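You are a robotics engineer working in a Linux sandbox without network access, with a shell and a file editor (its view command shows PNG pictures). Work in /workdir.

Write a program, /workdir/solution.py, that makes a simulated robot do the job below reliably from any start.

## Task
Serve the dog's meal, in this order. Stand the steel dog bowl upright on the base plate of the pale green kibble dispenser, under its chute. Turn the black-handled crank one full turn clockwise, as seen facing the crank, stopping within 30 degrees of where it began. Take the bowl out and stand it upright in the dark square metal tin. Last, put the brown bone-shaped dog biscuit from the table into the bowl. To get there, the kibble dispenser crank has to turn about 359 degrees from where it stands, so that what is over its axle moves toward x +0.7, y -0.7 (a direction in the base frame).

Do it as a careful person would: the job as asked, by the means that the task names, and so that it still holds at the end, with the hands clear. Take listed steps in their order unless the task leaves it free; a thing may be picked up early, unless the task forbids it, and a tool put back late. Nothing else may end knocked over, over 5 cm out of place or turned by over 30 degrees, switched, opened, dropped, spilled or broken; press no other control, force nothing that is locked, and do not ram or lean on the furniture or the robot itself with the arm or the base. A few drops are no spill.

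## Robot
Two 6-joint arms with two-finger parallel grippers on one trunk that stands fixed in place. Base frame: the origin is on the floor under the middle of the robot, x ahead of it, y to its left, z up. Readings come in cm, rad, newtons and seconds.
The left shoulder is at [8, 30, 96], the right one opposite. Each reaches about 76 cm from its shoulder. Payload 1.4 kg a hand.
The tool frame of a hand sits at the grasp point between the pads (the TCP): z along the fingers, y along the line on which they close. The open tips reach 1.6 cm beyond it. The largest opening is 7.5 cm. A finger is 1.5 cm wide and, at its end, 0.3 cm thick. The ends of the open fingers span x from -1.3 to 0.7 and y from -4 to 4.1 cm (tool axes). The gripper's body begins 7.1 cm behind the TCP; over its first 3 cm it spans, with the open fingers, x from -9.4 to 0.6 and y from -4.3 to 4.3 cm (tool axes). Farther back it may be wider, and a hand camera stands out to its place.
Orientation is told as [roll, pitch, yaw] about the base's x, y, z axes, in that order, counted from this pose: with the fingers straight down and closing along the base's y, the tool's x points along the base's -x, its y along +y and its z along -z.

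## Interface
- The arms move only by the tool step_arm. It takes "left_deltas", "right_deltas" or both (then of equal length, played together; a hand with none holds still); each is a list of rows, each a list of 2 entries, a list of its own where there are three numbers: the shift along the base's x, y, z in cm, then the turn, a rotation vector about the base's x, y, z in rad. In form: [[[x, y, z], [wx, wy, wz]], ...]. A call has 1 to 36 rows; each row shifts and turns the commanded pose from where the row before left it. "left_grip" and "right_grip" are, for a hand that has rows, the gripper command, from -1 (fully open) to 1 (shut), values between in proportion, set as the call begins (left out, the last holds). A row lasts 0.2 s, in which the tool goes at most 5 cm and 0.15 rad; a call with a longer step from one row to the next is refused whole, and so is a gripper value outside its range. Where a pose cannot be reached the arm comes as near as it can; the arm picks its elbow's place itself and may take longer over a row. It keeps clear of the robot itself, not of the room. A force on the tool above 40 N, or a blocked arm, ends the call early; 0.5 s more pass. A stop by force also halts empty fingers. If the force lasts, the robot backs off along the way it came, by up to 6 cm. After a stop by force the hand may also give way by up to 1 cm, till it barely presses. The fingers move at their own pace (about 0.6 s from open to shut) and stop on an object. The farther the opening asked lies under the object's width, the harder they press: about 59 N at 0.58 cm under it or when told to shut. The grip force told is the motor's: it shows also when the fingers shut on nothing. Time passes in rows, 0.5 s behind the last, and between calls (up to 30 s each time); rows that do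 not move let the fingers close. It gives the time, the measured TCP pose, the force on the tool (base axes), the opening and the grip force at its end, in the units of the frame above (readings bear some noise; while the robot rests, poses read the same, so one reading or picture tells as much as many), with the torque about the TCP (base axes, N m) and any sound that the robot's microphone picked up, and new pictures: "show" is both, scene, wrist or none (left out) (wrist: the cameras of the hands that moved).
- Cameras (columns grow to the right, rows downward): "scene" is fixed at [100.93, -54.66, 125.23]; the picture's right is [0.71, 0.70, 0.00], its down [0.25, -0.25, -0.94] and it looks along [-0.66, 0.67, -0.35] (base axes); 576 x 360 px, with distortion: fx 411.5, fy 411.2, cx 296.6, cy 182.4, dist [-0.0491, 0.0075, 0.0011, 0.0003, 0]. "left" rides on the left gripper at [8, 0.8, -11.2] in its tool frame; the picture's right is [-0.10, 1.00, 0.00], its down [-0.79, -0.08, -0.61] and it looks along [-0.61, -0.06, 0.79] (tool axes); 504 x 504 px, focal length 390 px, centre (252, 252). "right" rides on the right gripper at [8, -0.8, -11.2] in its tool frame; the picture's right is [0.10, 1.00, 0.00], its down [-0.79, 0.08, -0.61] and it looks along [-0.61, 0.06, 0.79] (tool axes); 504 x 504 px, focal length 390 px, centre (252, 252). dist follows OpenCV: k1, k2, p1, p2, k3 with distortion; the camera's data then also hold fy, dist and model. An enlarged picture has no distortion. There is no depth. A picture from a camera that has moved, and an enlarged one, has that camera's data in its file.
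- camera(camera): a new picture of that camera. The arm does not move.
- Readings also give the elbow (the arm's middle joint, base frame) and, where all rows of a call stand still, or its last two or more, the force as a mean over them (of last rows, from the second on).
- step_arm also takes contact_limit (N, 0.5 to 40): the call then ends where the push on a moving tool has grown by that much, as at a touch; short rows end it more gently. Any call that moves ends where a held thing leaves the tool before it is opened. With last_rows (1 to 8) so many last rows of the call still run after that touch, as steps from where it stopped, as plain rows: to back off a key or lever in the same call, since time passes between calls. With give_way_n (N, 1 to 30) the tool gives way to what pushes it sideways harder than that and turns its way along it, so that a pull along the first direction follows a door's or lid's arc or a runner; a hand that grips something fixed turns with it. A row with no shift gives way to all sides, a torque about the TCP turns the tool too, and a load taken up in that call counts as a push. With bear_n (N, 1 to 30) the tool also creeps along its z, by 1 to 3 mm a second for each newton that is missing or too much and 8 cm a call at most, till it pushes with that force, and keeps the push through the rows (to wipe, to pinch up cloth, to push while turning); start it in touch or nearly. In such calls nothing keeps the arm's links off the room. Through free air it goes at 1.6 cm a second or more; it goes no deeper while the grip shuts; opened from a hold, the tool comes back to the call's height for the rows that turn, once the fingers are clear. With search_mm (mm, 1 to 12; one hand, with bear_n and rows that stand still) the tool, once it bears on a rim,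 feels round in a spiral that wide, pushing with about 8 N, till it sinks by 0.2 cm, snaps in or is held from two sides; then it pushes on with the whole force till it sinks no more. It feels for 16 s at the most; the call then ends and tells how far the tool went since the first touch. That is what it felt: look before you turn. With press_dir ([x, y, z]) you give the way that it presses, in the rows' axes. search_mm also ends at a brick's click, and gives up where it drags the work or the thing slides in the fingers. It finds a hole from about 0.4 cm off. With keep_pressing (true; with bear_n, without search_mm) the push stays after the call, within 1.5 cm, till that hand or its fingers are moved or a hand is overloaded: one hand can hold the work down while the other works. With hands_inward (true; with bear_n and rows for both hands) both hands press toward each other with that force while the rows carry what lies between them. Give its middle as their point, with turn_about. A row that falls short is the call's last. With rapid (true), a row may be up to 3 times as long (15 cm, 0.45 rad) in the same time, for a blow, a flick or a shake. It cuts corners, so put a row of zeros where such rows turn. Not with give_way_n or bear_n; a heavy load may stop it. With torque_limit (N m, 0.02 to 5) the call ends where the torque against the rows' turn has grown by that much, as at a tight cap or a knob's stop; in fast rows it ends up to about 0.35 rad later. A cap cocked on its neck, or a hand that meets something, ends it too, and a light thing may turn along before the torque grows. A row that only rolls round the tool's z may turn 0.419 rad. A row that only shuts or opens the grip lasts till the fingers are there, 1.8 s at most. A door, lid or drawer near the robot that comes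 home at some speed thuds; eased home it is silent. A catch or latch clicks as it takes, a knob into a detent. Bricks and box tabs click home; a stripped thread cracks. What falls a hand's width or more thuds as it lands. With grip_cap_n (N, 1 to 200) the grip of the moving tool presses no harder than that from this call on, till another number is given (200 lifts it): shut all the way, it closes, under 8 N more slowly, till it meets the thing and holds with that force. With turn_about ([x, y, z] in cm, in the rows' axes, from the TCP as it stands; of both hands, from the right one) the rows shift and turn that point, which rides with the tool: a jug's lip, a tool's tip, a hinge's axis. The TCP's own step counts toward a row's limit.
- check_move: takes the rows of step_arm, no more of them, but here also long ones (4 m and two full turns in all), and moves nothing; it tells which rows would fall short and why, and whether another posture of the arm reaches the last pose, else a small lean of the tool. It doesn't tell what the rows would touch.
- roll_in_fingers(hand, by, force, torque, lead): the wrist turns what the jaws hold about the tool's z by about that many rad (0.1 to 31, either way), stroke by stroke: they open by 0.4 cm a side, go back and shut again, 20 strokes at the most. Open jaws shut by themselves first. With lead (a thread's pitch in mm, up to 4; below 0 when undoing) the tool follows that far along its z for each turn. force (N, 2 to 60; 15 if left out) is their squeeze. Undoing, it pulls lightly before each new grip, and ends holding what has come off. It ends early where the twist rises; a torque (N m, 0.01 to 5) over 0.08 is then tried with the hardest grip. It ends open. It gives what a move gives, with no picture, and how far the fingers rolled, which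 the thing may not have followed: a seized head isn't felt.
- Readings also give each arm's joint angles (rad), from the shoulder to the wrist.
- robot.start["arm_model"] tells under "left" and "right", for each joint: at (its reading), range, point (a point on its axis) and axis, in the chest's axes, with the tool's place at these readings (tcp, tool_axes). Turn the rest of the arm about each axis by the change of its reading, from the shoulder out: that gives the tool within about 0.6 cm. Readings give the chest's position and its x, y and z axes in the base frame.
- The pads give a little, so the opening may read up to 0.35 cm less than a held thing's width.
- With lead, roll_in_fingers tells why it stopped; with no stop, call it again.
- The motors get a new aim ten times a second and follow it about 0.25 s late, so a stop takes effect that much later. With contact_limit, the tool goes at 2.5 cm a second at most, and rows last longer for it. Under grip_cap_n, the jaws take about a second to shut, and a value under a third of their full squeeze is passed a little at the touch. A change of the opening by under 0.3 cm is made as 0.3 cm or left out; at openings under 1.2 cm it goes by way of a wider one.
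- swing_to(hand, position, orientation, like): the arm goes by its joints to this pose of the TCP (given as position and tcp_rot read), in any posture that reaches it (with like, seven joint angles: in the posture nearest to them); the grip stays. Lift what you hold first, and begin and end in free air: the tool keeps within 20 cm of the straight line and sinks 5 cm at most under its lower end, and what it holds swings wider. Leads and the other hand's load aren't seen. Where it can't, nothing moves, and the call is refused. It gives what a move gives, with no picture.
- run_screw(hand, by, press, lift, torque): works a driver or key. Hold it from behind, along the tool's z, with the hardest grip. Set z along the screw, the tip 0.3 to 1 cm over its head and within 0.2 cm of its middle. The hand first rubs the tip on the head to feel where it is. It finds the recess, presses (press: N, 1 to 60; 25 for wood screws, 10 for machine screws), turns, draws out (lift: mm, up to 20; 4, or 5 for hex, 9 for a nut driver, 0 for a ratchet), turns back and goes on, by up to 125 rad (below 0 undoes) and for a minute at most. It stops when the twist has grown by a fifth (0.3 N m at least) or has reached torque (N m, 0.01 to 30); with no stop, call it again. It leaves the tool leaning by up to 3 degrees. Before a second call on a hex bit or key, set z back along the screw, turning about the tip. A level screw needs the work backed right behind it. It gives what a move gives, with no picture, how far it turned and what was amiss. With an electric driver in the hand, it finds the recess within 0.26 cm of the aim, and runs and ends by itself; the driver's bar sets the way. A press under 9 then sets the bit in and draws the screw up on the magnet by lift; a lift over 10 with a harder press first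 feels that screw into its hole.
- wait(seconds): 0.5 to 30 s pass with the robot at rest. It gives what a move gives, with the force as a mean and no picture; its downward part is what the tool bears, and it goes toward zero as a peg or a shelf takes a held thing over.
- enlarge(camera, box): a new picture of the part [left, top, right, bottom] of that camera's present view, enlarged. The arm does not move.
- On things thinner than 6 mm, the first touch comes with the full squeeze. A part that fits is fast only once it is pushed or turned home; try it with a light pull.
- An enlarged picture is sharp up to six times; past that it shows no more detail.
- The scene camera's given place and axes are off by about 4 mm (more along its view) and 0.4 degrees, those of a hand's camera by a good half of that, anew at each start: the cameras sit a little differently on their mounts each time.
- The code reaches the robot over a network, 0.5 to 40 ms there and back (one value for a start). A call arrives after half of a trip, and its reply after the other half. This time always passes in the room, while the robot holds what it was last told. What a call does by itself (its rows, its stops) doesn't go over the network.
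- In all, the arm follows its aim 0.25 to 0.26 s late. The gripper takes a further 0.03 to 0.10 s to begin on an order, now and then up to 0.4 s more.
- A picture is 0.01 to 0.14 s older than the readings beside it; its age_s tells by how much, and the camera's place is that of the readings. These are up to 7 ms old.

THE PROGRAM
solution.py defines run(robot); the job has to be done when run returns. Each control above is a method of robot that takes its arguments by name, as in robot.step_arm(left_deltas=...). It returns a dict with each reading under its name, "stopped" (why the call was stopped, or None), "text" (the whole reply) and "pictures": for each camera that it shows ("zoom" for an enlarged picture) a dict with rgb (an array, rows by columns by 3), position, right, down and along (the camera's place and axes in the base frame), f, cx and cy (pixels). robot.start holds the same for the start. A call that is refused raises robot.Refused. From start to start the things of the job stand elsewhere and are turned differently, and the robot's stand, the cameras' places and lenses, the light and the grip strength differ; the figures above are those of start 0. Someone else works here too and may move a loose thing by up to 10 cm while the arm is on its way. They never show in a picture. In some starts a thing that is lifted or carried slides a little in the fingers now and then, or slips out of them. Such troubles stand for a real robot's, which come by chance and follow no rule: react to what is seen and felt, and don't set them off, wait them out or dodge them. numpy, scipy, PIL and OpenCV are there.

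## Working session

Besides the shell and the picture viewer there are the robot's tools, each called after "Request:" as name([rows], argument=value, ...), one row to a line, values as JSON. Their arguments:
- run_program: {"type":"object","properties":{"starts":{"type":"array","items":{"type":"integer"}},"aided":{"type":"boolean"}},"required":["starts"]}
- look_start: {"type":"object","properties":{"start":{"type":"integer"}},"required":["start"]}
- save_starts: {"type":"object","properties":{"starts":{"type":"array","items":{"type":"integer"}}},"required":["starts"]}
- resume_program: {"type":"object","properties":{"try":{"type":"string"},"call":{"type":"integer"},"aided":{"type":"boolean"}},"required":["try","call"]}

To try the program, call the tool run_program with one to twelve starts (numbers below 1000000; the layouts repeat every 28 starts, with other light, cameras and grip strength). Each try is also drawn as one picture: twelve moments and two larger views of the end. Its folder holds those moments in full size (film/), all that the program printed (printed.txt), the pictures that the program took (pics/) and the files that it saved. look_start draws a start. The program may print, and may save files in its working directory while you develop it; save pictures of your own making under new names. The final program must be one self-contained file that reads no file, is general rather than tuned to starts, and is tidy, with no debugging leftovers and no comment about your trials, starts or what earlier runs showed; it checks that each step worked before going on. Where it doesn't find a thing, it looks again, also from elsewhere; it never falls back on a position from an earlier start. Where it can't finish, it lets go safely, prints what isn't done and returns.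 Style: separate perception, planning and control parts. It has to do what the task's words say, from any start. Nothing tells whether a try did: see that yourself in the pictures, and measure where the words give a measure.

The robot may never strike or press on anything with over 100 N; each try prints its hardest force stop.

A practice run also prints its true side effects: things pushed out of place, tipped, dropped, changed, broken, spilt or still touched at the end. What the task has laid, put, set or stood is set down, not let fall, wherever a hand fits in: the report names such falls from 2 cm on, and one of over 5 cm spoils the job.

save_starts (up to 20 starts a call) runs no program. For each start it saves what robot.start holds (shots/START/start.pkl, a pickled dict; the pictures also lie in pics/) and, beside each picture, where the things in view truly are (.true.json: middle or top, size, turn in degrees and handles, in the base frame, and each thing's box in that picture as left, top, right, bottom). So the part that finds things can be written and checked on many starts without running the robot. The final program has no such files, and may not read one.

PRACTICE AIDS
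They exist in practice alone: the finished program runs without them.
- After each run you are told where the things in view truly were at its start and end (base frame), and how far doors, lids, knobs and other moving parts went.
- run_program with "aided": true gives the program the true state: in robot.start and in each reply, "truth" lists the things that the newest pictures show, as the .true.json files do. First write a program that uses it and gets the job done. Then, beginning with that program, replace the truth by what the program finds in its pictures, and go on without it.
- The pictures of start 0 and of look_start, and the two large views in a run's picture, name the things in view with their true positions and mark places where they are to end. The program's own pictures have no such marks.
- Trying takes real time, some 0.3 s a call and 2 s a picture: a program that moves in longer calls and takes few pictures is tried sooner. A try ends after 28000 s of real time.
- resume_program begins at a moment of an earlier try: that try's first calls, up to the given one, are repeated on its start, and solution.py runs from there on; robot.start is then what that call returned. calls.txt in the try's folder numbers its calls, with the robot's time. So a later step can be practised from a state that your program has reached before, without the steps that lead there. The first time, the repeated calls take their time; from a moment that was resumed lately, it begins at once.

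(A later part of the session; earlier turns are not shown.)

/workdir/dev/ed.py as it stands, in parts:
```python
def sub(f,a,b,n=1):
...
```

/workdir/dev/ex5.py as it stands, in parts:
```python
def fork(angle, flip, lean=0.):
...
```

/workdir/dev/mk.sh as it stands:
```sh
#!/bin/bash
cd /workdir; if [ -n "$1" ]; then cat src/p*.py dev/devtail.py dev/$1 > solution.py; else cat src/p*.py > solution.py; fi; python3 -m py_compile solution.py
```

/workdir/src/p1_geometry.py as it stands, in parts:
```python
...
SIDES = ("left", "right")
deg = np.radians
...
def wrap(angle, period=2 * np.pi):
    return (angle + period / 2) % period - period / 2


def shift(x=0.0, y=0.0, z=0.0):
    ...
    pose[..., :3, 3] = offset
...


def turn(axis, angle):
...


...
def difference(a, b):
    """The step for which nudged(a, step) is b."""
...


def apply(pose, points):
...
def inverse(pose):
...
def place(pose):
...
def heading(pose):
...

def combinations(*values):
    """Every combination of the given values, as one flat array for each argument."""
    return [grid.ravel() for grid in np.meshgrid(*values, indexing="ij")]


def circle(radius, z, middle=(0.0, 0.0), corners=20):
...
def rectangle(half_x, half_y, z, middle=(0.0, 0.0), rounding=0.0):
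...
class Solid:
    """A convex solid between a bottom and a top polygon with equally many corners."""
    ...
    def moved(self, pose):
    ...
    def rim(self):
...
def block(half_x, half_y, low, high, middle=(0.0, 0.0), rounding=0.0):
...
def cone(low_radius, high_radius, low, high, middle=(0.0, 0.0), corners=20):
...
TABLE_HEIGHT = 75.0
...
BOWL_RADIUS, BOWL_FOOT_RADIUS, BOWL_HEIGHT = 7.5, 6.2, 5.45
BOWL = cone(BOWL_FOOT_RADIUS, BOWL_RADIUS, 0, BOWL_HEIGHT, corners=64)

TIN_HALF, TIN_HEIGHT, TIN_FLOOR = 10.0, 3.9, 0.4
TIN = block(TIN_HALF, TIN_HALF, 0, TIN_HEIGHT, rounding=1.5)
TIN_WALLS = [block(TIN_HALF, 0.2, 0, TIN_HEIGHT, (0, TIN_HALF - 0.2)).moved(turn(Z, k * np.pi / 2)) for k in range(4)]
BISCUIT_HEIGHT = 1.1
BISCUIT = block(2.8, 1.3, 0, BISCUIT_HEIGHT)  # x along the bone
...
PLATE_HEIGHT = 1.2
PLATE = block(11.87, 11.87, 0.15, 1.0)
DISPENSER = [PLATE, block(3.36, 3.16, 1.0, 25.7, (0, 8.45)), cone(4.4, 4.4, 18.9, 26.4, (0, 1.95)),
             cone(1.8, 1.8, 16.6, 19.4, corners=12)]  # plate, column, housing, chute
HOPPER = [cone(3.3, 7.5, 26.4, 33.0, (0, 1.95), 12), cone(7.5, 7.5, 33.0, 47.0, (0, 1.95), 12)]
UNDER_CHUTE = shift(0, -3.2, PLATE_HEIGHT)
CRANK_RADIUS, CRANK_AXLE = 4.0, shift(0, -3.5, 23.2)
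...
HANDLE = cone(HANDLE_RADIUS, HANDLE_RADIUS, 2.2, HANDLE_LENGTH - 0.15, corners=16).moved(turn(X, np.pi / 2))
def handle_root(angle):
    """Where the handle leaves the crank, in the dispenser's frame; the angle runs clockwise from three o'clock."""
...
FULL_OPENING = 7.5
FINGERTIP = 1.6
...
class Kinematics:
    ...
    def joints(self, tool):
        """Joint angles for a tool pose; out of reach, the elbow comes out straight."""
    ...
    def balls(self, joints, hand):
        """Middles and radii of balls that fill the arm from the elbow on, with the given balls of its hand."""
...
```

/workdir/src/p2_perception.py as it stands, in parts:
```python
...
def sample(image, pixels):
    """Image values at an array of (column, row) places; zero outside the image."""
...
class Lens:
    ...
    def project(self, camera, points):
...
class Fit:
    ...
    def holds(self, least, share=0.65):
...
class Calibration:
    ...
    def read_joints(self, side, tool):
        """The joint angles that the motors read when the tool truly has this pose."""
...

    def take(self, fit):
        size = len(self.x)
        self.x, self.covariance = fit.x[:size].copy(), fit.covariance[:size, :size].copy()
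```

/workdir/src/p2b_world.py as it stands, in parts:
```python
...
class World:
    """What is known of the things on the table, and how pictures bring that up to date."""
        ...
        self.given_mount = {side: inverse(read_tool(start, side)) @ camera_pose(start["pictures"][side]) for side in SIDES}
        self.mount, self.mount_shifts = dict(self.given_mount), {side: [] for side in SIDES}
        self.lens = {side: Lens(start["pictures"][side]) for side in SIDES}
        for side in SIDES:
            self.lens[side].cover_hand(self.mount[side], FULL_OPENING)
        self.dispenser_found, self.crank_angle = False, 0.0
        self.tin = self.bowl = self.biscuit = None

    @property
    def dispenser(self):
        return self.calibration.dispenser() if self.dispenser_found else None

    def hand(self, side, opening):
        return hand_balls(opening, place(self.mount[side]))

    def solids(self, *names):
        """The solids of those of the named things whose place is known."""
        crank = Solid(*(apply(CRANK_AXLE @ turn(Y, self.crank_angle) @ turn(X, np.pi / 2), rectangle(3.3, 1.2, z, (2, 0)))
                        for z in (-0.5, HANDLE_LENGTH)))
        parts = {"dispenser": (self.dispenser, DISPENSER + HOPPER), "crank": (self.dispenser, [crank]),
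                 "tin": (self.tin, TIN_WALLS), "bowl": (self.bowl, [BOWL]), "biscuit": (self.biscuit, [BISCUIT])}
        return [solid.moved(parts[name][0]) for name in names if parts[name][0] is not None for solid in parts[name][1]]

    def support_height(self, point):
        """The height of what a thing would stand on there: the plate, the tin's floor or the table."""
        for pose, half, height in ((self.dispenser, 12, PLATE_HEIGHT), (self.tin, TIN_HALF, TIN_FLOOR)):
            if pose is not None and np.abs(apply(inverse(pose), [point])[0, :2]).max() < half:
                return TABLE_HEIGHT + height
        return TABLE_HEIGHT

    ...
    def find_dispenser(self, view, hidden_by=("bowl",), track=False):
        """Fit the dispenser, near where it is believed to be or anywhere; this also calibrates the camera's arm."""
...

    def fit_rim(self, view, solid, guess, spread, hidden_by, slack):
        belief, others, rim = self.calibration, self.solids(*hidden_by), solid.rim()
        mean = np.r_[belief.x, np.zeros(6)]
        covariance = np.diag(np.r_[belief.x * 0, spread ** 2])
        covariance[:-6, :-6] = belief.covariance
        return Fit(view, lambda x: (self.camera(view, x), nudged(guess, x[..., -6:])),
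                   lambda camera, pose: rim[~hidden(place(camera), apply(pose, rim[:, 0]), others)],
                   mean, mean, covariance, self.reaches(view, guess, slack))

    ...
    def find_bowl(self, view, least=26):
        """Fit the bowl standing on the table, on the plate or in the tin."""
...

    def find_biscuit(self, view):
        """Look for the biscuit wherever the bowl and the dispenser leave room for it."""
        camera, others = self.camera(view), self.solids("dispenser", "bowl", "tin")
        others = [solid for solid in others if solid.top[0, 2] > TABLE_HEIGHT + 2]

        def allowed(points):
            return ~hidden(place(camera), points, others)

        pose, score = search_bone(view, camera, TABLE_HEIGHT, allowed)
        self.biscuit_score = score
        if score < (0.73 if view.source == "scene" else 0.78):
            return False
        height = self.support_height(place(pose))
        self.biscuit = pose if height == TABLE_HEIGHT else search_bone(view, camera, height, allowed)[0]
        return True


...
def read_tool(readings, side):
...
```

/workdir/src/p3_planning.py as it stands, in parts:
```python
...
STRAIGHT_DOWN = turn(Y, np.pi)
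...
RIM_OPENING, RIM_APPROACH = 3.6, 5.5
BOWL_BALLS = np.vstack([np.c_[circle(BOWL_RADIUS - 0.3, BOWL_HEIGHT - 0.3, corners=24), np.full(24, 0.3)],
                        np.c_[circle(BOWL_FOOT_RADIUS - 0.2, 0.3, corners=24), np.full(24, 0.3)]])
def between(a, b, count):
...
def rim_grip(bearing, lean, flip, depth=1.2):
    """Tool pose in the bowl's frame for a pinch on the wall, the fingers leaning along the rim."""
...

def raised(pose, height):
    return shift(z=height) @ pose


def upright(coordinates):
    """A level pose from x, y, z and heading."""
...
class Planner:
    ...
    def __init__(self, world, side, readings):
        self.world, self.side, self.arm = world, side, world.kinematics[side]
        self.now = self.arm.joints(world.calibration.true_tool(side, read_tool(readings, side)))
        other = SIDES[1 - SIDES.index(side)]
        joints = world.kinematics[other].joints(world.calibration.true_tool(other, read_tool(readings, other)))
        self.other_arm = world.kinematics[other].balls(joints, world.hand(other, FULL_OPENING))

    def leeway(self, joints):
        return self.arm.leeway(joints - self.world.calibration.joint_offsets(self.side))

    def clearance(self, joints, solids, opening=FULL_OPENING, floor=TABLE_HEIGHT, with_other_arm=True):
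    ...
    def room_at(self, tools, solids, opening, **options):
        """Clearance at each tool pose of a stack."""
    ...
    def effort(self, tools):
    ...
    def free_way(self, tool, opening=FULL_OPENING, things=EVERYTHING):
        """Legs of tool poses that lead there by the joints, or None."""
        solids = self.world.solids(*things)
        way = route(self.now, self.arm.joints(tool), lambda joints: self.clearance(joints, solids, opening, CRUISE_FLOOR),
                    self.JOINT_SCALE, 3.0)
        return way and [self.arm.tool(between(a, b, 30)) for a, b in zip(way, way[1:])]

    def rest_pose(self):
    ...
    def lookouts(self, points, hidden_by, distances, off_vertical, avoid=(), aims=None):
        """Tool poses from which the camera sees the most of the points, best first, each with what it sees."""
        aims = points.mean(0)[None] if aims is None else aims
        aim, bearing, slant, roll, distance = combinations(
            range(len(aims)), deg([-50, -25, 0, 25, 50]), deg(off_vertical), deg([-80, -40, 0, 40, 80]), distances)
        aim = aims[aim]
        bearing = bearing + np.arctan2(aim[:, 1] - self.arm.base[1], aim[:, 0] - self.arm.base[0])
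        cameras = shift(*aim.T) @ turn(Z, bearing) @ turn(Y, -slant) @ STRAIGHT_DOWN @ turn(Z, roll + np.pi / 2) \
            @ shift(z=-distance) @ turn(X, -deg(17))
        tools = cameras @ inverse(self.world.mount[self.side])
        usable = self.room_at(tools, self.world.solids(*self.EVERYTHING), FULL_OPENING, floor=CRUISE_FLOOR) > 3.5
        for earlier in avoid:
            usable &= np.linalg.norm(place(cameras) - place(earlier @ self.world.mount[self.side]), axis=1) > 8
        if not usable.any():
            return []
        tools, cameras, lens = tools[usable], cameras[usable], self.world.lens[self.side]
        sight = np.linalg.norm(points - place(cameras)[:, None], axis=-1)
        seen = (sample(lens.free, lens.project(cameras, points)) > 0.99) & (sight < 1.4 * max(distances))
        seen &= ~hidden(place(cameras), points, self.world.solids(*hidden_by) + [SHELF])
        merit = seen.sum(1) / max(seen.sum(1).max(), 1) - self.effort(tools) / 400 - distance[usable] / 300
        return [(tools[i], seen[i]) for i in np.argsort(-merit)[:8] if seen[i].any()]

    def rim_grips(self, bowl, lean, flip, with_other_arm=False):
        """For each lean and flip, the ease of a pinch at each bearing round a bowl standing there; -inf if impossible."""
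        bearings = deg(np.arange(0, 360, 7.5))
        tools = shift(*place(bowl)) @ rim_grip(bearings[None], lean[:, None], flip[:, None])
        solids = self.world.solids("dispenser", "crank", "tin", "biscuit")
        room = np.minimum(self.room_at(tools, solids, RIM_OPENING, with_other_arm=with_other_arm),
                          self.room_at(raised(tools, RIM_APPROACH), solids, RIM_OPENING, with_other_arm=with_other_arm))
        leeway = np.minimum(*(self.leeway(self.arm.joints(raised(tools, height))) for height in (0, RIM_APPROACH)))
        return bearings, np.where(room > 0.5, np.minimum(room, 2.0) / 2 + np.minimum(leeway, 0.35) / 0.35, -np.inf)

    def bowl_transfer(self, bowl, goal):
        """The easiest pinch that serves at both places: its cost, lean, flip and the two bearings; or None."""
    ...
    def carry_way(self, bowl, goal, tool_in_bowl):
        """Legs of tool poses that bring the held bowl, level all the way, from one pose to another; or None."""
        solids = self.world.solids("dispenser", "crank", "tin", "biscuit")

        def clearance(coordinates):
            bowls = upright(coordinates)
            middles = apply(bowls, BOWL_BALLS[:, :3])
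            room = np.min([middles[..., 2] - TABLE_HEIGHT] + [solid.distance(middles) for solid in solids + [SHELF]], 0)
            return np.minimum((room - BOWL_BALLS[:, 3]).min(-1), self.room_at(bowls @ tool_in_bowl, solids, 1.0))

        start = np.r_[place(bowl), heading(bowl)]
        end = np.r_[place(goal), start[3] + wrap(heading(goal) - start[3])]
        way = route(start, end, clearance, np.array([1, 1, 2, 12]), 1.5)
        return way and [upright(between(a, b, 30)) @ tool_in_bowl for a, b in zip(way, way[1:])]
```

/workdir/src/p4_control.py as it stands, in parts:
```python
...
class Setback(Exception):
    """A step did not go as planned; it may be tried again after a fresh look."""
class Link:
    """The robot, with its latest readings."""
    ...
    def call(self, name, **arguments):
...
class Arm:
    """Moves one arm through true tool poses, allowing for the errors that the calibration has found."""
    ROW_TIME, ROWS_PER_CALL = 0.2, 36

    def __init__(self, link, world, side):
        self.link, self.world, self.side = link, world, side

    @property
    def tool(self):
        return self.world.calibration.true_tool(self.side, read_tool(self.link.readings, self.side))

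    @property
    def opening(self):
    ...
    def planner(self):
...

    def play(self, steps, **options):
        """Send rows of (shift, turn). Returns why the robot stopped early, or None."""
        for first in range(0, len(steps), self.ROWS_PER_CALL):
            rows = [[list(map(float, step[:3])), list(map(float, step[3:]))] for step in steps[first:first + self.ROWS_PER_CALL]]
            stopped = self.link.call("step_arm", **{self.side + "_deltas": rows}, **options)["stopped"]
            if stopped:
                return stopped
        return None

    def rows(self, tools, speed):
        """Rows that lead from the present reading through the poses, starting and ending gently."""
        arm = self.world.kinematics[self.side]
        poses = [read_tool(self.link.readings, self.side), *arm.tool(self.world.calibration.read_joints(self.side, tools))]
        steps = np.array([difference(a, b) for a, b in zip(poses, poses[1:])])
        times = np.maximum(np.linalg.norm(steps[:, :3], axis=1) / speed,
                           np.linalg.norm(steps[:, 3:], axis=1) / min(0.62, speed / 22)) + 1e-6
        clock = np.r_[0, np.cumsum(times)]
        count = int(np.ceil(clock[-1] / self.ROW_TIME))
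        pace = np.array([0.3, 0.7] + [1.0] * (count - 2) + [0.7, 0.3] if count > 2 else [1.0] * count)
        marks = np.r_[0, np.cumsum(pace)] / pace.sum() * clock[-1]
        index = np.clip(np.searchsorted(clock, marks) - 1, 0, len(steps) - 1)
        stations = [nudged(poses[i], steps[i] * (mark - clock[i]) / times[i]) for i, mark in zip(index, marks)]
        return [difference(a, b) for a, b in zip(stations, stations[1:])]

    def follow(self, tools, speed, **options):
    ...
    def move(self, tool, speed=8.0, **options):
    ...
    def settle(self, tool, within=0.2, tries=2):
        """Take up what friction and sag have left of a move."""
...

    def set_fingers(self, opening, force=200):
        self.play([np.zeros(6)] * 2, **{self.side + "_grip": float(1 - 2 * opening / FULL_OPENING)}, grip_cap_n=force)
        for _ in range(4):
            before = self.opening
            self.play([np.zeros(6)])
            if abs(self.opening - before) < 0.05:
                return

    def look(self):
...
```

```bash
cd /workdir/dev; cat > e1.py <<'EOF'
from ed import *
# ---------------- geometry
sub('p1_geometry.py','''BOWL = cone(BOWL_FOOT_RADIUS, BOWL_RADIUS, 0, BOWL_HEIGHT, corners=64)
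''','''BOWL = cone(BOWL_FOOT_RADIUS, BOWL_RADIUS, 0, BOWL_HEIGHT, corners=64)
BOWL_WALLS = [Solid(rectangle(0.1, 1.7, 0, (BOWL_FOOT_RADIUS, 0)), rectangle(0.1, 2.0, BOWL_HEIGHT, (BOWL_RADIUS, 0)))
              .moved(turn(Z, k * np.pi / 6)) for k in range(12)]
''')
sub('p1_geometry.py','''UNDER_CHUTE = ''','''UNSEEN_DISPENSER = block(30.0, 60.0, TABLE_HEIGHT, TABLE_HEIGHT + 47.0, (68.0, 0.0))  # where it may be until it is found
UNDER_CHUTE = ''')
sub('p1_geometry.py','''def combinations(''','''def apart(a, b):
    """The distance between two poses, seen from above."""
    return np.linalg.norm(place(a)[..., :2] - place(b)[..., :2], axis=-1)


def combinations(''')
# ---------------- calibration
sub('p2_perception.py','''    def take(self, fit):''','''    def loosen_dispenser(self, distance):
        """Allow for the dispenser having moved by about that much."""
        slot = self.SLOTS["dispenser"]
        self.covariance[slot, slot] += np.diag([distance, distance, distance / 15]) ** 2

    def take(self, fit):''')
# ---------------- world
sub('p2b_world.py','''        self.biscuit_score = score
''','')
sub('p2b_world.py','''"biscuit": (self.biscuit, [BISCUIT])}
''','''"biscuit": (self.biscuit, [BISCUIT]),
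                 "bowl walls": (self.bowl, BOWL_WALLS)}
''')
sub('p2b_world.py','''    def support_height(self, point):''','''    def marks(self, name):
        """Points that a picture should show for the thing to be fitted."""
        points = {"dispenser": np.vstack([PLATE.rim()[::4, 0], DISPENSER[2].rim()[::2, 0]]), "tin": TIN.rim()[::4, 0],
                  "bowl": BOWL.rim()[::3, 0], "biscuit": np.vstack([circle(4.0, BISCUIT_HEIGHT, corners=10), BISCUIT.top])}
        return apply(getattr(self, name), points[name])

    def forget(self, name):
        if name == "dispenser":
            self.dispenser_found = False
            self.calibration.loosen_dispenser(30)
        else:
            setattr(self, name, None)

    def support_height(self, point):''')
sub('p2b_world.py','''    def fit_rim(self,''','''    def find_crank(self, view):
        """Read the crank's angle from where its black handle shows; whole turns are kept as they were."""
        camera, angles, scores = self.camera(view), deg(np.arange(0, 360, 1.5)), []
        for pose in self.dispenser @ handle_root(angles):
            outline = HANDLE.outline(apply(inverse(pose), [place(camera)])[0])[:, 0]
            inner, outer = (view.project(camera, apply(pose, HANDLE.middle + size * (outline - HANDLE.middle)))
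                            for size in (0.6, 1.3))
            free = sample(view.free, inner) * sample(view.free, outer)
            darker = np.tanh((sample(view.brightness, outer) - sample(view.brightness, inner)) / 0.6)
            scores.append((darker * free).sum() / max(free.sum(), 0.7 * len(free)))
        scores = np.array(scores)
        if scores.max() < 0.55:
            return False
        best = np.angle(np.exp(1j * angles[scores > 0.9 * scores.max()]).sum())
        self.crank_angle += wrap(best - self.crank_angle)
        return True

    def fit_rim(self,''')
sub('p2b_world.py','''    def find_biscuit(self, view):''','''    def confirm_bowl(self, view):
        """Whether the bowl is still where it was, from as little as a short piece of its rim."""
        fit = self.fit_rim(view, BOWL, self.bowl, self.UNMOVED, ["dispenser"], 0.7)
        if fit.holds(12, 0.7):
            self.bowl = fit.pose
        return fit.holds(12, 0.7)

    def find_biscuit(self, view):''')
sub('p2b_world.py','''    LOOSE = ''','''    UNMOVED = np.array([0.4, 0.4, 0.1, deg(0.5), deg(0.5), 0.01])
    LOOSE = ''')
# ---------------- planning
sub('p3_planning.py','''def raised(pose, height):''','''def fork(angle, flip, lean):
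    """Tool pose in the dispenser's frame with the handle loosely between the fingers, one ahead of it and one behind."""
    return handle_root(angle) @ shift(y=-FORK_DEPTH) @ turn(X, -lean) @ turn(Y, angle + flip * np.pi) \\
        @ turn(X, -np.pi / 2) @ shift(*-HANDLE_IN_FORK)


def pinch(yaw, lean):
    """Tool pose with the fingertips standing on the origin; they close across the direction of the yaw."""
    return shift(z=np.abs(np.sin(lean))) @ turn(Z, yaw) @ STRAIGHT_DOWN @ turn(Y, lean) @ shift(0.3, 0, -FINGERTIP)


def raised(pose, height):''')
sub('p3_planning.py','''BOWL_BALLS = ''','''FORK_OPENING, FORK_DEPTH, FORK_APPROACH, HANDLE_IN_FORK = 2.9, 3.2, 7.0, np.array([-0.8, 0, -0.3])
PINCH_OPENING, PINCH_APPROACH = 4.4, 7.0
BOWL_BALLS = ''')
sub('p3_planning.py','''        self.other_arm = world.kinematics[other].balls(joints, world.hand(other, FULL_OPENING))
''','''        self.other_arm = world.kinematics[other].balls(joints, world.hand(other, FULL_OPENING))

    def obstacles(self, things=EVERYTHING):
        return self.world.solids(*things) + ([UNSEEN_DISPENSER] if self.world.dispenser is None else [])
''')
sub('p3_planning.py','''        solids = self.world.solids(*things)
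        way''','''        solids = self.obstacles(things)
        way''')
sub('p3_planning.py','''self.room_at(tools, self.world.solids(*self.EVERYTHING), FULL_OPENING, floor''','''self.room_at(tools, self.obstacles(), FULL_OPENING, floor''')
sub('p3_planning.py','''tools = shift(*place(bowl)) @ rim_grip(''','''tools = bowl @ rim_grip(''')
between('p3_planning.py','''        return way and [upright(''',None,'''        return way and [upright(between(a, b, 30)) @ tool_in_bowl for a, b in zip(way, way[1:])]

    def crank_stroke(self, remaining):
        """The fork that takes the crank farthest of the remaining way: how far, with which flip and lean; or None."""
        flip, lean = combinations([0, 1], deg([8, 0, 16, 24]))
        travel = np.r_[-deg(10), np.linspace(0, remaining, 37), remaining + deg(12)]
        tools = self.world.dispenser @ fork(self.world.crank_angle + travel, flip[:, None], lean[:, None])
        solids = self.world.solids("dispenser", "tin", "bowl")
        withdrawn = self.world.dispenser @ shift(y=-FORK_APPROACH) @ inverse(self.world.dispenser) @ tools
        fits = self.room_at(tools, solids, FORK_OPENING, with_other_arm=False) > 1.0
        fits &= self.leeway(self.arm.joints(tools)) > deg(6)
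        ends = self.room_at(withdrawn, solids, FULL_OPENING, with_other_arm=False) > 1.0
        usable = np.cumprod(fits, 1)[:, 2:] * ends[:, 1:-1] * ends[:, 1:2]
        lengths = (usable * travel[1:-1]).max(1)
        best = np.argmax(np.minimum(lengths, deg(195)) + deg(5) * (lengths == remaining))
        return (lengths[best], flip[best], lean[best]) if lengths[best] > 0 else None

    def best_pinch(self, spot, yaws, leans, things, lean_wanted=0.0):
        """The pinch on a spot that has room and reach with the least lean: its tool pose and its lean; or None."""
        yaw, lean = combinations(yaws, leans)
        tools, solids = spot @ pinch(yaw, lean), self.world.solids(*things)
        options = dict(floor=TABLE_HEIGHT - 3, with_other_arm=False)
        room = np.min([self.room_at(raised(tools, share * PINCH_APPROACH), solids, PINCH_OPENING, **options)
                       for share in (0, 0.5, 1)], 0)
        leeway = np.minimum(*(self.leeway(self.arm.joints(raised(tools, height))) for height in (0, PINCH_APPROACH)))
        merit = np.minimum(room, 2.0) / 2 + np.minimum(leeway, 0.3) / 0.3 - np.abs(lean - lean_wanted) / deg(25) \\
            - self.effort(tools) / 100
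        best = np.argmax(np.where(room > 0.2, merit, -np.inf))
        return (tools[best], lean[best]) if room[best] > 0.2 else None
''')
# ---------------- control
sub('p4_control.py','''    def set_fingers(self,''','''    def lower(self, tool, beyond=0.0, speed=4.0):
        """Go down to a pose and that much beyond, so as to rest on what is there. Returns how far short it stays."""
        self.move(raised(tool, 1.5), 2 * speed)
        if place(self.tool)[2] - place(tool)[2] < 2.6:
            self.settle(raised(tool, 1.5))
            self.move(raised(tool, -beyond), speed)
        return place(self.tool)[2] - place(tool)[2]

    def push_round(self, axle, forks, angle, end):
        """Push a crank's handle on to the end angle, and return the angle reached; forks(angle) is the tool's pose.

        The arm is soft, so its command runs ahead along the tangent by as much as the last step fell short.
        """
        command, lead, stalls = self.tool, 0.0, 0
        for _ in range(60):
            aim = min(angle + self.CRANK_STEP, end)
            tangent = (axle @ turn(Y, aim))[:3, :3] @ (0, 0, -1)
            wanted = shift(*lead * tangent) @ forks(aim)
            step = difference(self.as_read(command), self.as_read(wanted))
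            if self.play([step / 2] * 2):
                command = self.tool
                break
            command, handle = wanted, apply(inverse(axle) @ self.tool, [HANDLE_IN_FORK])[0]
            gain = wrap(np.arctan2(-handle[2], handle[0]) - angle)
            angle += gain
            lead = np.clip((place(command) - place(self.tool)) @ tangent, 0, self.MOST_LEAD)
            stalls = stalls + 1 if lead == self.MOST_LEAD and gain < deg(1) else 0
            if angle > end - deg(4) or stalls > 3:
                break
        self.play([difference(self.as_read(command), self.as_read(self.tool)) / 3] * 3)
        return angle

    def set_fingers(self,''')
sub('p4_control.py','''    ROW_TIME, ROWS_PER_CALL = 0.2, 36
''','''    ROW_TIME, ROWS_PER_CALL = 0.2, 36
    CRANK_STEP, MOST_LEAD = deg(13), 6.0
''')
sub('p4_control.py','''        arm = self.world.kinematics[self.side]
        poses = [read_tool(self.link.readings, self.side), *arm.tool(self.world.calibration.read_joints(self.side, tools))]
''','''        poses = [read_tool(self.link.readings, self.side), *self.as_read(tools)]
''')
sub('p4_control.py','''    def play(self, steps, **options):''','''    def as_read(self, tools):
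        """What the motors read when the tool truly has these poses."""
        return self.world.kinematics[self.side].tool(self.world.calibration.read_joints(self.side, tools))

    def play(self, steps, **options):''')
sub('p4_control.py','''    @property
    def force(self):
        return np.array(self.link.readings[self.side + "_force"], float)

''','')
EOF
python3 e1.py
cat > ../src/p5_job.py <<'EOF'


# ======================================================================================================================
# The job
# ======================================================================================================================


class Scout:
    """Moves the hands' cameras about to find the things and to calibrate the arms."""
    # For each thing: what may hide it, and the distances and angles off the vertical from which to look at it.
    VIEWS = {"dispenser": (["dispenser"], [30, 38, 46], [40, 55, 70]),
             "tin": (["dispenser", "bowl"], [30, 36, 44], [15, 30, 45, 55]),
             "bowl": (["dispenser", "crank"], [22, 28, 36], [15, 30, 45, 60]),
             "biscuit": (["dispenser", "bowl", "tin"], [22, 28, 34], [5, 20, 35, 50])}

    def __init__(self, link, world):
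        self.link, self.world = link, world
        self.arms = {side: Arm(link, world, side) for side in SIDES}
        self.calibrated = set()

    def park(self, side):
        arm = self.arms[side]
        rest = arm.planner().rest_pose()
        if np.linalg.norm(difference(arm.tool, rest)[:3]) > 3 and not arm.travel(rest):
            raise Setback(f"the {side} arm has no free way to its resting place")

    def use(self, side):
        """That arm, calibrated on the dispenser, with the other arm out of its way."""
        self.park(SIDES[1 - SIDES.index(side)])
        arm = self.arms[side]
        if side not in self.calibrated:
            self.locate(arm, "dispenser")
            self.locate(arm, "dispenser", avoid=[arm.tool])
            self.calibrated.add(side)
        return arm

    def read(self, view, name=None):
        """Whether the picture shows the named thing. Things that are still missing are looked for as well."""
        world = self.world
        settled = world.dispenser is not None and name != "dispenser" and view.source in self.calibrated
        found = {"dispenser": world.find_dispenser(view, track=settled)}
        for thing, find in (("bowl", world.find_bowl), ("tin", world.find_tin), ("biscuit", world.find_biscuit)):
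            if thing == name or getattr(world, thing) is None:
                found[thing] = find(view)
        return found.get(name, False)

    def glance(self, name=None):
        picture = self.link.call("camera", camera="scene")["pictures"]["scene"]
        return self.read(self.world.view(picture, "scene", self.link.readings), name)

    def locate(self, arm, name, avoid=()):
        """Bring a thing's pose up to date from a picture aimed at it, and return that picture."""
        avoid, misses = list(avoid), 0
        for _ in range(7):
            if getattr(self.world, name) is None:
                self.search(arm, name)
                avoid, misses = [], 0
            expected = getattr(self.world, name)
            lookouts = arm.planner().lookouts(self.world.marks(name), *self.VIEWS[name], avoid)
            if not any(arm.travel(tool) for tool, _ in lookouts):
                raise Setback(f"the {arm.side} hand cannot get a view of the {name}")
            view = arm.look()
            if self.read(view, name):
                if apart(getattr(self.world, name), expected) < 5:
                    return view
            else:
                avoid.append(arm.tool)
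                misses += 1
                if misses == 2:
                    self.world.forget(name)
        raise Setback(f"the {name} could not be made out")

    def search(self, first_arm, name):
        """Look over the table, each picture showing the most of what has not been seen, until the thing turns up."""
        if self.glance(name):
            return
        x, y = combinations(np.arange(20, 85, 6.0), np.arange(-38, 47, 6.0))
        spots = np.c_[x, y, np.full(len(x), TABLE_HEIGHT + 2)]
        aims = np.c_[(*combinations([28.0, 45, 62], [-22.0, -2, 15, 32]), np.full(12, TABLE_HEIGHT))]
        for side in sorted(SIDES, key=lambda side: side != first_arm.side):
            arm, unseen, visited = self.arms[side], np.ones(len(spots), bool), []
            self.park(SIDES[1 - SIDES.index(side)])
            for _ in range(6):
                lookouts = arm.planner().lookouts(spots[unseen], self.VIEWS[name][0], [36, 46], [15, 35, 55], visited, aims)
                seen = next((seen for tool, seen in lookouts if arm.travel(tool)), None)
                if seen is None:
                    break
                if self.read(arm.look(), name):
                    self.park(SIDES[1 - SIDES.index(first_arm.side)])
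                    return
                visited.append(arm.tool)
                unseen[np.flatnonzero(unseen)[seen]] = False
                unseen |= unseen.sum() < 15
        raise Setback(f"the {name} is nowhere to be seen")


class Job:
    """The four steps. Each looks, returns True if it sees its work done, and else does one piece of that work."""
    ROUNDS = 8
    CARRY_GAP = 2.0
    CRANK_TOLERANCE, FORK_PLAY = deg(12), deg(9)

    def __init__(self, robot):
        self.link, self.world = Link(robot), World(robot.start)
        self.scout = Scout(self.link, self.world)
        self.crank_goal = self.bowl_home = None

    def run(self):
        steps = [("stand the bowl under the chute", self.bowl_under_chute),
                 ("turn the crank one full turn", self.turn_crank),
                 ("stand the bowl in the tin", self.bowl_into_tin),
                 ("put the biscuit into the bowl", self.biscuit_into_bowl)]
        self.scout.glance()
        while steps and self.finish(steps[0][1]):
            steps.pop(0)
        for side in SIDES:
            try:
                self.scout.park(side)
            except Setback as setback:
                print(f"Setback: {setback}.")
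        print("Not done: " + "; ".join(text for text, _ in steps) + "." if steps else "The meal is served.")

    def finish(self, step):
        for _ in range(self.ROUNDS):
            try:
                if step():
                    return True
            except Setback as setback:
                print(f"Setback: {setback}.")
        return False

    # ---- the bowl

    def bowl_under_chute(self):
        return self.bring_bowl("dispenser", UNDER_CHUTE, 1.2)

    def bowl_into_tin(self):
        return self.bring_bowl("tin", shift(z=TIN_FLOOR), 2.2)

    def bring_bowl(self, target, seat, tolerance):
        world, scout = self.world, self.scout
        for name in (target, "bowl"):
            if getattr(world, name) is None:
                scout.locate(scout.use("left"), name)
        side, goal = self.bowl_leg(getattr(world, target) @ seat)
        arm = scout.use(side)
        if target == "tin":
            scout.locate(arm, "tin")
        scout.locate(arm, "bowl")
        goal = getattr(world, target) @ seat
        if apart(world.bowl, goal) < tolerance:
            return True
        side, goal = self.bowl_leg(goal, side)
        if side == arm.side:
            self.move_bowl(arm, goal)
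        return False

    def bowl_leg(self, goal, in_use=None):
        """Which arm should move the bowl next, and where to: the goal, or a place where the other arm can take over."""
        goal, planners = shift(*place(goal)), {side: self.scout.arms[side].planner() for side in SIDES}
        plans = {side: planners[side].bowl_transfer(self.world.bowl, goal) for side in SIDES}
        costs = {side: plan[0] - 3 * (side == in_use) - 0.5 * (side == "left") for side, plan in plans.items() if plan}
        if costs:
            return min(costs, key=costs.get), goal
        raise Setback("neither arm can take the bowl there")

    def move_bowl(self, arm, goal):
        world = self.world
        _, lean, flip, bearing, goal_bearing = arm.planner().bowl_transfer(world.bowl, goal)
        grip = rim_grip(bearing, lean, flip)
        goal = goal @ turn(Z, goal_bearing - bearing)
        arm.set_fingers(FULL_OPENING)
        if not arm.travel(raised(world.bowl @ grip, RIM_APPROACH), RIM_OPENING):
            raise Setback("there is no free way to the bowl")
        arm.settle(raised(world.bowl @ grip, RIM_APPROACH), 0.4)
        arm.set_fingers(RIM_OPENING)
        if not world.confirm_bowl(arm.look()):
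            arm.set_fingers(FULL_OPENING)
            raise Setback("the bowl is no longer where it was")
        try:
            arm.settle(raised(world.bowl @ grip, RIM_APPROACH), 0.4)
            if arm.lower(world.bowl @ grip) > 1.2:
                raise Setback("the fingers came down on something")
            arm.settle(world.bowl @ grip)
            arm.set_fingers(0)
            self.check_hold(arm, "bowl", 0.15, 1.3)
            self.carry_bowl(arm, goal, grip)
        finally:
            self.let_go(arm, RIM_OPENING, RIM_APPROACH)

    def carry_bowl(self, arm, goal, grip):
        world, start = self.world, self.world.bowl
        walls = [TABLE_HEIGHT + PLATE_HEIGHT] + [TABLE_HEIGHT + TIN_HEIGHT for end in (start, goal)
                                                 if world.tin is not None and apart(end, world.tin) < 16]
        height = max(walls) + self.CARRY_GAP
        above_start, above_goal = (upright(np.r_[place(end)[:2], height, heading(end)]) for end in (start, goal))
        legs = arm.planner().carry_way(above_start, above_goal, grip)
        if not legs:
            raise Setback("there is no free way for the bowl")
        arm.move(above_start @ grip, 5.0)
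        arm.settle(above_start @ grip, 0.4)
        self.check_hold(arm, "bowl", 0.15, 1.3)
        arm.look()
        for leg in legs:
            arm.follow(leg, 8.0)
        arm.settle(above_goal @ grip)
        self.check_hold(arm, "bowl", 0.15, 1.3)
        arm.look()
        arm.lower(goal @ grip, 0.7, 3.0)
        world.bowl = shift(*place(goal))

    @staticmethod
    def check_hold(arm, name, least, most):
        if not least < arm.opening < most:
            raise Setback(f"the {name} is not in the fingers")

    @staticmethod
    def let_go(arm, opening, rise):
        arm.set_fingers(opening)
        arm.move(raised(arm.tool, rise), 6.0)
        arm.set_fingers(FULL_OPENING)

    # ---- the crank

    def turn_crank(self):
        world, scout = self.world, self.scout
        arm = scout.use("right")
        view = scout.locate(arm, "dispenser")
        if not world.find_crank(view):
            raise Setback("the crank's handle could not be made out")
        if self.crank_goal is None:
            self.crank_goal = world.crank_angle + 2 * np.pi
        remaining = self.crank_goal - world.crank_angle
        if remaining < self.CRANK_TOLERANCE:
            return True
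        if not world.find_bowl(view):
            scout.locate(arm, "bowl")
        stroke = arm.planner().crank_stroke(remaining)
        if stroke is None:
            raise Setback("the crank is out of reach")
        self.crank_stroke(arm, *stroke)
        return False

    def crank_stroke(self, arm, length, flip, lean):
        world = self.world
        dispenser, end = world.dispenser, world.crank_angle + length

        def forks(angle, back=0.0):
            return dispenser @ shift(y=-back) @ fork(angle, flip, lean)

        if not arm.travel(forks(world.crank_angle, FORK_APPROACH)):
            raise Setback("there is no free way to the crank")
        arm.settle(forks(world.crank_angle, FORK_APPROACH), 0.4)
        expected = world.crank_angle
        if not world.find_crank(arm.look()) or abs(world.crank_angle - expected) > deg(20):
            raise Setback("the crank's handle is not where it was")
        try:
            arm.move(forks(world.crank_angle), 6.0)
            arm.settle(forks(world.crank_angle))
            arm.set_fingers(FORK_OPENING)
            world.crank_angle = arm.push_round(dispenser @ CRANK_AXLE, forks, world.crank_angle, end + self.FORK_PLAY) \
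                - self.FORK_PLAY
        finally:
            arm.set_fingers(FULL_OPENING)
            arm.move(forks(world.crank_angle, FORK_APPROACH), 8.0)
            world.calibration.loosen_dispenser(0.3)

    # ---- the biscuit

    def biscuit_into_bowl(self):
        world, scout = self.world, self.scout
        arm = scout.use("left")
        scout.locate(arm, "bowl")
        if getattr(self, "placed", False):
            return True
        scout.locate(arm, "biscuit")
        pick = arm.planner().best_pinch(world.biscuit, [0, np.pi], deg(np.arange(-40, 31, 10)),
                                        ("dispenser", "crank", "tin", "bowl"))
        if pick is None:
            raise Setback("the biscuit is out of reach")
        tool, lean = pick
        grip = inverse(world.biscuit) @ tool
        if not arm.travel(raised(tool, PINCH_APPROACH)):
            raise Setback("there is no free way to the biscuit")
        arm.settle(raised(tool, PINCH_APPROACH), 0.4)
        expected = world.biscuit
        if not world.find_biscuit(arm.look()) or apart(world.biscuit, expected) > 2:
            raise Setback("the biscuit is no longer where it was")
        tool = world.biscuit @ turn(Z, np.pi * np.round((heading(expected) - heading(world.biscuit)) / np.pi)) @ grip
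        arm.set_fingers(PINCH_OPENING)
        try:
            arm.lower(tool, 0.2, 3.0)
            arm.look()
            arm.set_fingers(0, 6)
            self.check_hold(arm, "biscuit", 0.6, 3.0)
            arm.move(raised(tool, PINCH_APPROACH), 6.0)
            self.check_hold(arm, "biscuit", 0.6, 3.0)
            arm.look()
            world.biscuit = None
            drop = arm.planner().best_pinch(raised(world.bowl, 1.3), deg(np.arange(0, 360, 15)), deg(np.arange(-50, 21, 10)),
                                            ("dispenser", "crank", "tin", "bowl walls"), lean)
            if drop is None or not arm.travel(raised(drop[0], PINCH_APPROACH), 1.5, speed=12.0):
                raise Setback("there is no free way to the bowl")
            self.check_hold(arm, "biscuit", 0.6, 3.0)
            arm.look()
            arm.lower(drop[0], 0.0, 3.0)
            self.placed = True
        finally:
            self.let_go(arm, 3.0, PINCH_APPROACH)
        return False


def run(robot):
    Job(robot).run()
EOF
cat > devtail.py <<'EOF'


import pickle as _pk, time as _time
np.set_printoptions(precision=2,suppress=True,linewidth=200)
def tdict(l): return {t['name']+('_top' if 'top' in t else ''):t for t in l}
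_T={}; _N=[0]; _LOG=[]; _CUR={}
_call=Link.call
def _c(self,name,**k):
    if not _T and self.robot.start.get('truth'): _T.update(tdict(self.robot.start['truth']))
    r=_call(self,name,**k); _N[0]+=1; _CUR['link']=self
    _T.update(tdict(r.get('truth') or []))
    if r.get('stopped'): print(f'  [{_N[0]}] STOP',r['stopped'])
    for l in r['text'].split('\n'):
        if 'sound' in l or 'hear' in l: print(f'  [{_N[0]}]',l[:150])
    return r
Link.call=_c
def _tp(k):
    if k=='dispenser':
        if 'kibble dispenser crank' not in _T or 'kibble dispenser stand_top' not in _T: return None
        a=np.array(_T['kibble dispenser crank']['axis'],float); a/=np.linalg.norm(a); o=np.array(_T['kibble dispenser stand_top']['top'])+3*a
        return shift(o[0],o[1],75)@turn(Z,np.arctan2(a[1],a[0])-np.pi/2)
    t=_T.get({'bowl':'dog food bowl','tin':'brownie tray','biscuit':'dog biscuit'}[k])
    return t and shift(*t['centre'][:2],t['foot_top_z'][0])@turn(Z,deg(t['yaw']))
def _desc(w,k):
    if k=='crank': return f"{np.degrees(w.crank_angle):.0f} true {_T.get('kibble dispenser crank',{}).get('now')}"
    p=getattr(w,k); t=_tp(k); s=f'{place(p).round(1)} {np.degrees(heading(p)):.0f}'
    if t is not None:
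        per={'dispenser':2*np.pi,'tin':np.pi/2,'biscuit':np.pi,'bowl':1e-6}[k]
        s+=f' err {(place(p)-place(t)).round(1)} {np.degrees(wrap(heading(p)-heading(t),per)):.0f}'
    return s
_view=World.view
def _v(self,picture,source,readings):
    _LOG.append(dict(n=_N[0],source=source,picture=picture,readings={k:v for k,v in readings.items() if k not in('pictures','text')},truth=dict(_T),
        state=_pk.dumps({k:v for k,v in self.__dict__.items() if k not in('lens','kinematics','calibration')}),cal=(self.calibration.x.copy(),self.calibration.covariance.copy(),dict(self.calibration.last_seen_from))))
    return _view(self,picture,source,readings)
World.view=_v
def _wrapf(n):
    f=getattr(World,n)
    def g(self,view,*a,**k):
        r=f(self,view,*a,**k); t=n.split('_')[-1]
        if not(n=='find_dispenser' and k.get('track')): print(f'  [{_N[0]}] {view.source} {n}',_desc(self,t) if r is True or r is np.True_ else r if r is not False else '-')
        return r
    setattr(World,n,g)
for _n in [n for n in dir(World) if n.startswith(('find_','confirm_'))]: _wrapf(_n)
def _trace(cls,n,fmt=None):
    f=getattr(cls,n)
    def g(self,*a,**k):
        r=f(self,*a,**k)
        print(f'[{_N[0]}] {n}',fmt(self,r,*a) if fmt else r); return r
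    setattr(cls,n,g)
_trace(Arm,'lower',lambda s,r,t,*a:f'{s.side} short {r:.2f} off {difference(t,s.tool)[:3]} F {s.link.readings[s.side+"_force"]}')
_trace(Arm,'set_fingers',lambda s,r,*a:f'{a} -> {s.opening}')
_trace(Arm,'push_round',lambda s,r,*a:f'{np.degrees(a[2]):.0f} -> {np.degrees(a[3]):.0f}: {np.degrees(r):.0f}')
_trace(Planner,'bowl_transfer',lambda s,r,*a:f'{s.side} '+(f'{r[0]:.1f} lean {np.degrees(r[1]):.0f} flip {r[2]} {np.degrees(r[3:])}' if r else '-'))
_trace(Planner,'crank_stroke',lambda s,r,*a:r and f'{np.degrees(r[0]):.0f} flip {r[1]} lean {np.degrees(r[2]):.0f}')
_trace(Planner,'best_pinch',lambda s,r,*a:r and f'lean {np.degrees(r[1]):.0f}')
_run=run
def run(robot):
    t=_time.process_time()
    try: _run(robot)
    finally:
        _pk.dump((_LOG,{k:v for k,v in robot.start.items()}),open('log.pkl','wb')); print('cpu',round(_time.process_time()-t))
EOF
echo > none.py; ./mk.sh none.py; ls ../runs/007_start3; df -h /workdir | tail -1
```

```text
calls.txt
film
film.png
log.pkl
pics
printed.txt
solution.py
/dev/vda        252G  1.7G   80G   3% /
```

Request:
run_program(starts=[0], aided=true)

```text
start 0: the program ran to its end; ended at 466 s after 240 calls; force stops 0; side effects: feeder was pushed out of place; picture: runs/011_start0/film.png
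truly, at the start (base frame, cm): dog food bowl middle [38.1, 10.0, 77.8], turned -130.0 degrees; kibble dispenser stand top [61.5, 2.1, 76.2], turned -45.0 degrees; kibble dispenser crank middle [61.9, -2.3, 98.1], turned to 1.2 degrees (shut 0.0, open 360.0); brownie tray top [52.5, 30.8, 75.4], turned -126.0 degrees; dog biscuit middle [23.5, 16.3, 75.5], turned -144.0 degrees; brownie tray middle [52.5, 30.8, 77.0], turned -126.0 degrees; kibble dispenser middle [63.6, 4.2, 98.5], turned -45.0 degrees
truly, at the end (base frame, cm): dog food bowl middle [62.6, 2.2, 78.5], turned -132.0 degrees; kibble dispenser stand top [79.0, -0.3, 76.2], turned 6.0 degrees; kibble dispenser crank middle [82.6, -2.8, 98.1], turned to 1.3 degrees (shut 0.0, open 360.0); brownie tray top [52.5, 30.8, 75.4], turned -126.0 degrees; dog biscuit middle [23.5, 16.3, 75.5], turned -144.0 degrees; brownie tray middle [52.5, 30.8, 77.0], turned -126.0 degrees
truly, parts that move: kibble dispenser crank turns from 0 (shut) to 360 (open) degrees: 1.2 at the start, 1.2 to 1.3 on the way, 1.3 at the end
.
  [129] scene find_dispenser -
  [129] scene find_bowl -
  [131] left find_bowl -
  [133] left find_bowl -
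  [135] left find_bowl -
  [137] left find_bowl -
  [140] left find_bowl -
  [142] left find_bowl -
  [145] right find_dispenser -
  [145] right find_bowl -
  [147] right find_dispenser -
  [147] right find_bowl -
  [149] right find_dispenser -
  [149] right find_bowl -
  [151] right find_dispenser -
  [151] right find_bowl -
  [153] right find_dispenser -
  [153] right find_bowl -
  [155] right find_dispenser -
  [155] right find_bowl -
Setback: the bowl is nowhere to be seen.
  [157] scene find_dispenser -
  [157] scene find_bowl -
  [159] left find_bowl -
  [161] left find_bowl -
  [163] left find_bowl -
  [165] left find_bowl -
  [168] left find_bowl -
  [170] left find_bowl -
  [173] right find_dispenser -
  [173] right find_bowl -
  [175] right find_dispenser -
  [175] right find_bowl -
  [177] right find_dispenser -
  [177] right find_bowl -
  [179] right find_dispenser -
  [179] right find_bowl -
  [181] right find_dispenser -
  [181] right find_bowl -
  [183] right find_dispenser -
  [183] right find_bowl -
Setback: the bowl is nowhere to be seen.
  [185] scene find_dispenser -
  [185] scene find_bowl -
  [187] left find_bowl -
  [189] left find_bowl -
  [191] left find_bowl -
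  [193] left find_bowl -
  [196] left find_bowl -
  [198] left find_bowl -
  [201] right find_dispenser -
  [201] right find_bowl -
  [203] right find_dispenser -
  [203] right find_bowl -
  [205] right find_dispenser -
  [205] right find_bowl -
  [207] right find_dispenser -
  [207] right find_bowl -
  [209] right find_dispenser -
  [209] right find_bowl -
  [211] right find_dispenser -
  [211] right find_bowl -
Setback: the bowl is nowhere to be seen.
  [213] scene find_dispenser -
  [213] scene find_bowl -
  [215] left find_bowl -
  [217] left find_bowl -
  [219] left find_bowl -
  [221] left find_bowl -
  [224] left find_bowl -
  [226] left find_bowl -
  [229] right find_dispenser -
  [229] right find_bowl -
  [231] right find_dispenser -
  [231] right find_bowl -
  [233] right find_dispenser -
  [233] right find_bowl -
  [235] right find_dispenser -
  [235] right find_bowl -
  [237] right find_dispenser -
  [237] right find_bowl -
  [239] right find_dispenser -
  [239] right find_bowl -
Setback: the bowl is nowhere to be seen.
Not done: stand the bowl under the chute; turn the crank one full turn; stand the bowl in the tin; put the biscuit into the bowl.
cpu 103
```

```bash
cd /workdir; head -70 runs/011_start0/printed.txt | cut -c1-170
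```

```text
  [1] scene find_dispenser [63.9  4.5 75. ] -45 err [0.3 0.3 0. ] -0
  [1] scene find_bowl [38.7 10.1 75. ] 0 err [ 0.6  0.1 -0. ] -0
  [1] scene find_tin -
  [1] scene find_biscuit -
[1] bowl_transfer left -2.2 lean 25 flip 1 [142.5 142.5]
[1] bowl_transfer right -2.2 lean -45 flip -1 [135. 135.]
  [4] left find_dispenser [63.  4. 75.] -45 err [-0.7 -0.2  0. ] 0
  [4] left find_tin -
  [4] left find_biscuit -
  [6] left find_dispenser [62.5  4.  75. ] -44 err [-1.1 -0.2  0. ] 1
  [6] left find_tin -
  [6] left find_biscuit -
  [8] left find_bowl [36.5  9.5 75. ] -0 err [-1.6 -0.5 -0. ] 0
  [8] left find_tin -
  [8] left find_biscuit -
[8] bowl_transfer left -2.4 lean 20 flip 1 [150. 150.]
[8] bowl_transfer right -2.3 lean 20 flip -1 [217.5 217.5]
[8] bowl_transfer left -2.4 lean 20 flip 1 [150. 150.]
[10] set_fingers (7.5,) -> 7.5
[14] set_fingers (3.6,) -> 3.6
  [15] left confirm_bowl [36.2  9.5 75. ] -0 err [-1.9 -0.5 -0. ] 0
[20] lower left short 0.37 off [ 0.15 -0.22  0.37] F [-2.6, 1.9, 3.4]
[23] set_fingers (0,) -> 0.81
[35] lower left short 0.55 off [0.72 0.14 0.55] F [3.6, -3.0, -0.7]
[37] set_fingers (3.6,) -> 3.58
[40] set_fingers (7.5,) -> 7.47
[40] bowl_transfer left -2.4 lean 20 flip 1 [150. 150.]
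[40] bowl_transfer right -2.2 lean -45 flip -1 [135. 135.]
  [43] left find_bowl -
  [43] left find_tin -
  [43] left find_biscuit -
  [45] left find_bowl -
  [45] left find_tin -
  [45] left find_biscuit -
  [46] scene find_dispenser -
  [46] scene find_bowl -
  [46] scene find_tin -
  [46] scene find_biscuit -
  [48] left find_bowl -
  [48] left find_tin -
  [48] left find_biscuit -
  [50] left find_bowl -
  [50] left find_tin [51.  30.5 75. ] 54 err [-1.5 -0.3 -0. ] 0
  [50] left find_biscuit [21.6 16.6 75. ] 24 err [-1.9  0.3  0. ] -12
  [52] left find_bowl -
  [54] left find_bowl -
  [56] left find_bowl -
  [58] left find_bowl -
  [61] right find_dispenser -
  [61] right find_bowl -
  [63] right find_dispenser -
  [63] right find_bowl -
  [65] right find_dispenser -
  [65] right find_bowl -
  [67] right find_dispenser -
  [67] right find_bowl -
  [69] right find_dispenser -
  [69] right find_bowl -
  [71] right find_dispenser -
  [71] right find_bowl -
Setback: the bowl is nowhere to be seen.
  [73] scene find_dispenser -
  [73] scene find_bowl -
  [75] left find_bowl -
  [77] left find_bowl -
  [79] left find_bowl -
  [81] left find_bowl -
  [84] left find_bowl -
  [86] left find_bowl -
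  [89] right find_dispenser -
```

View /workdir/runs/011_start0/film.png

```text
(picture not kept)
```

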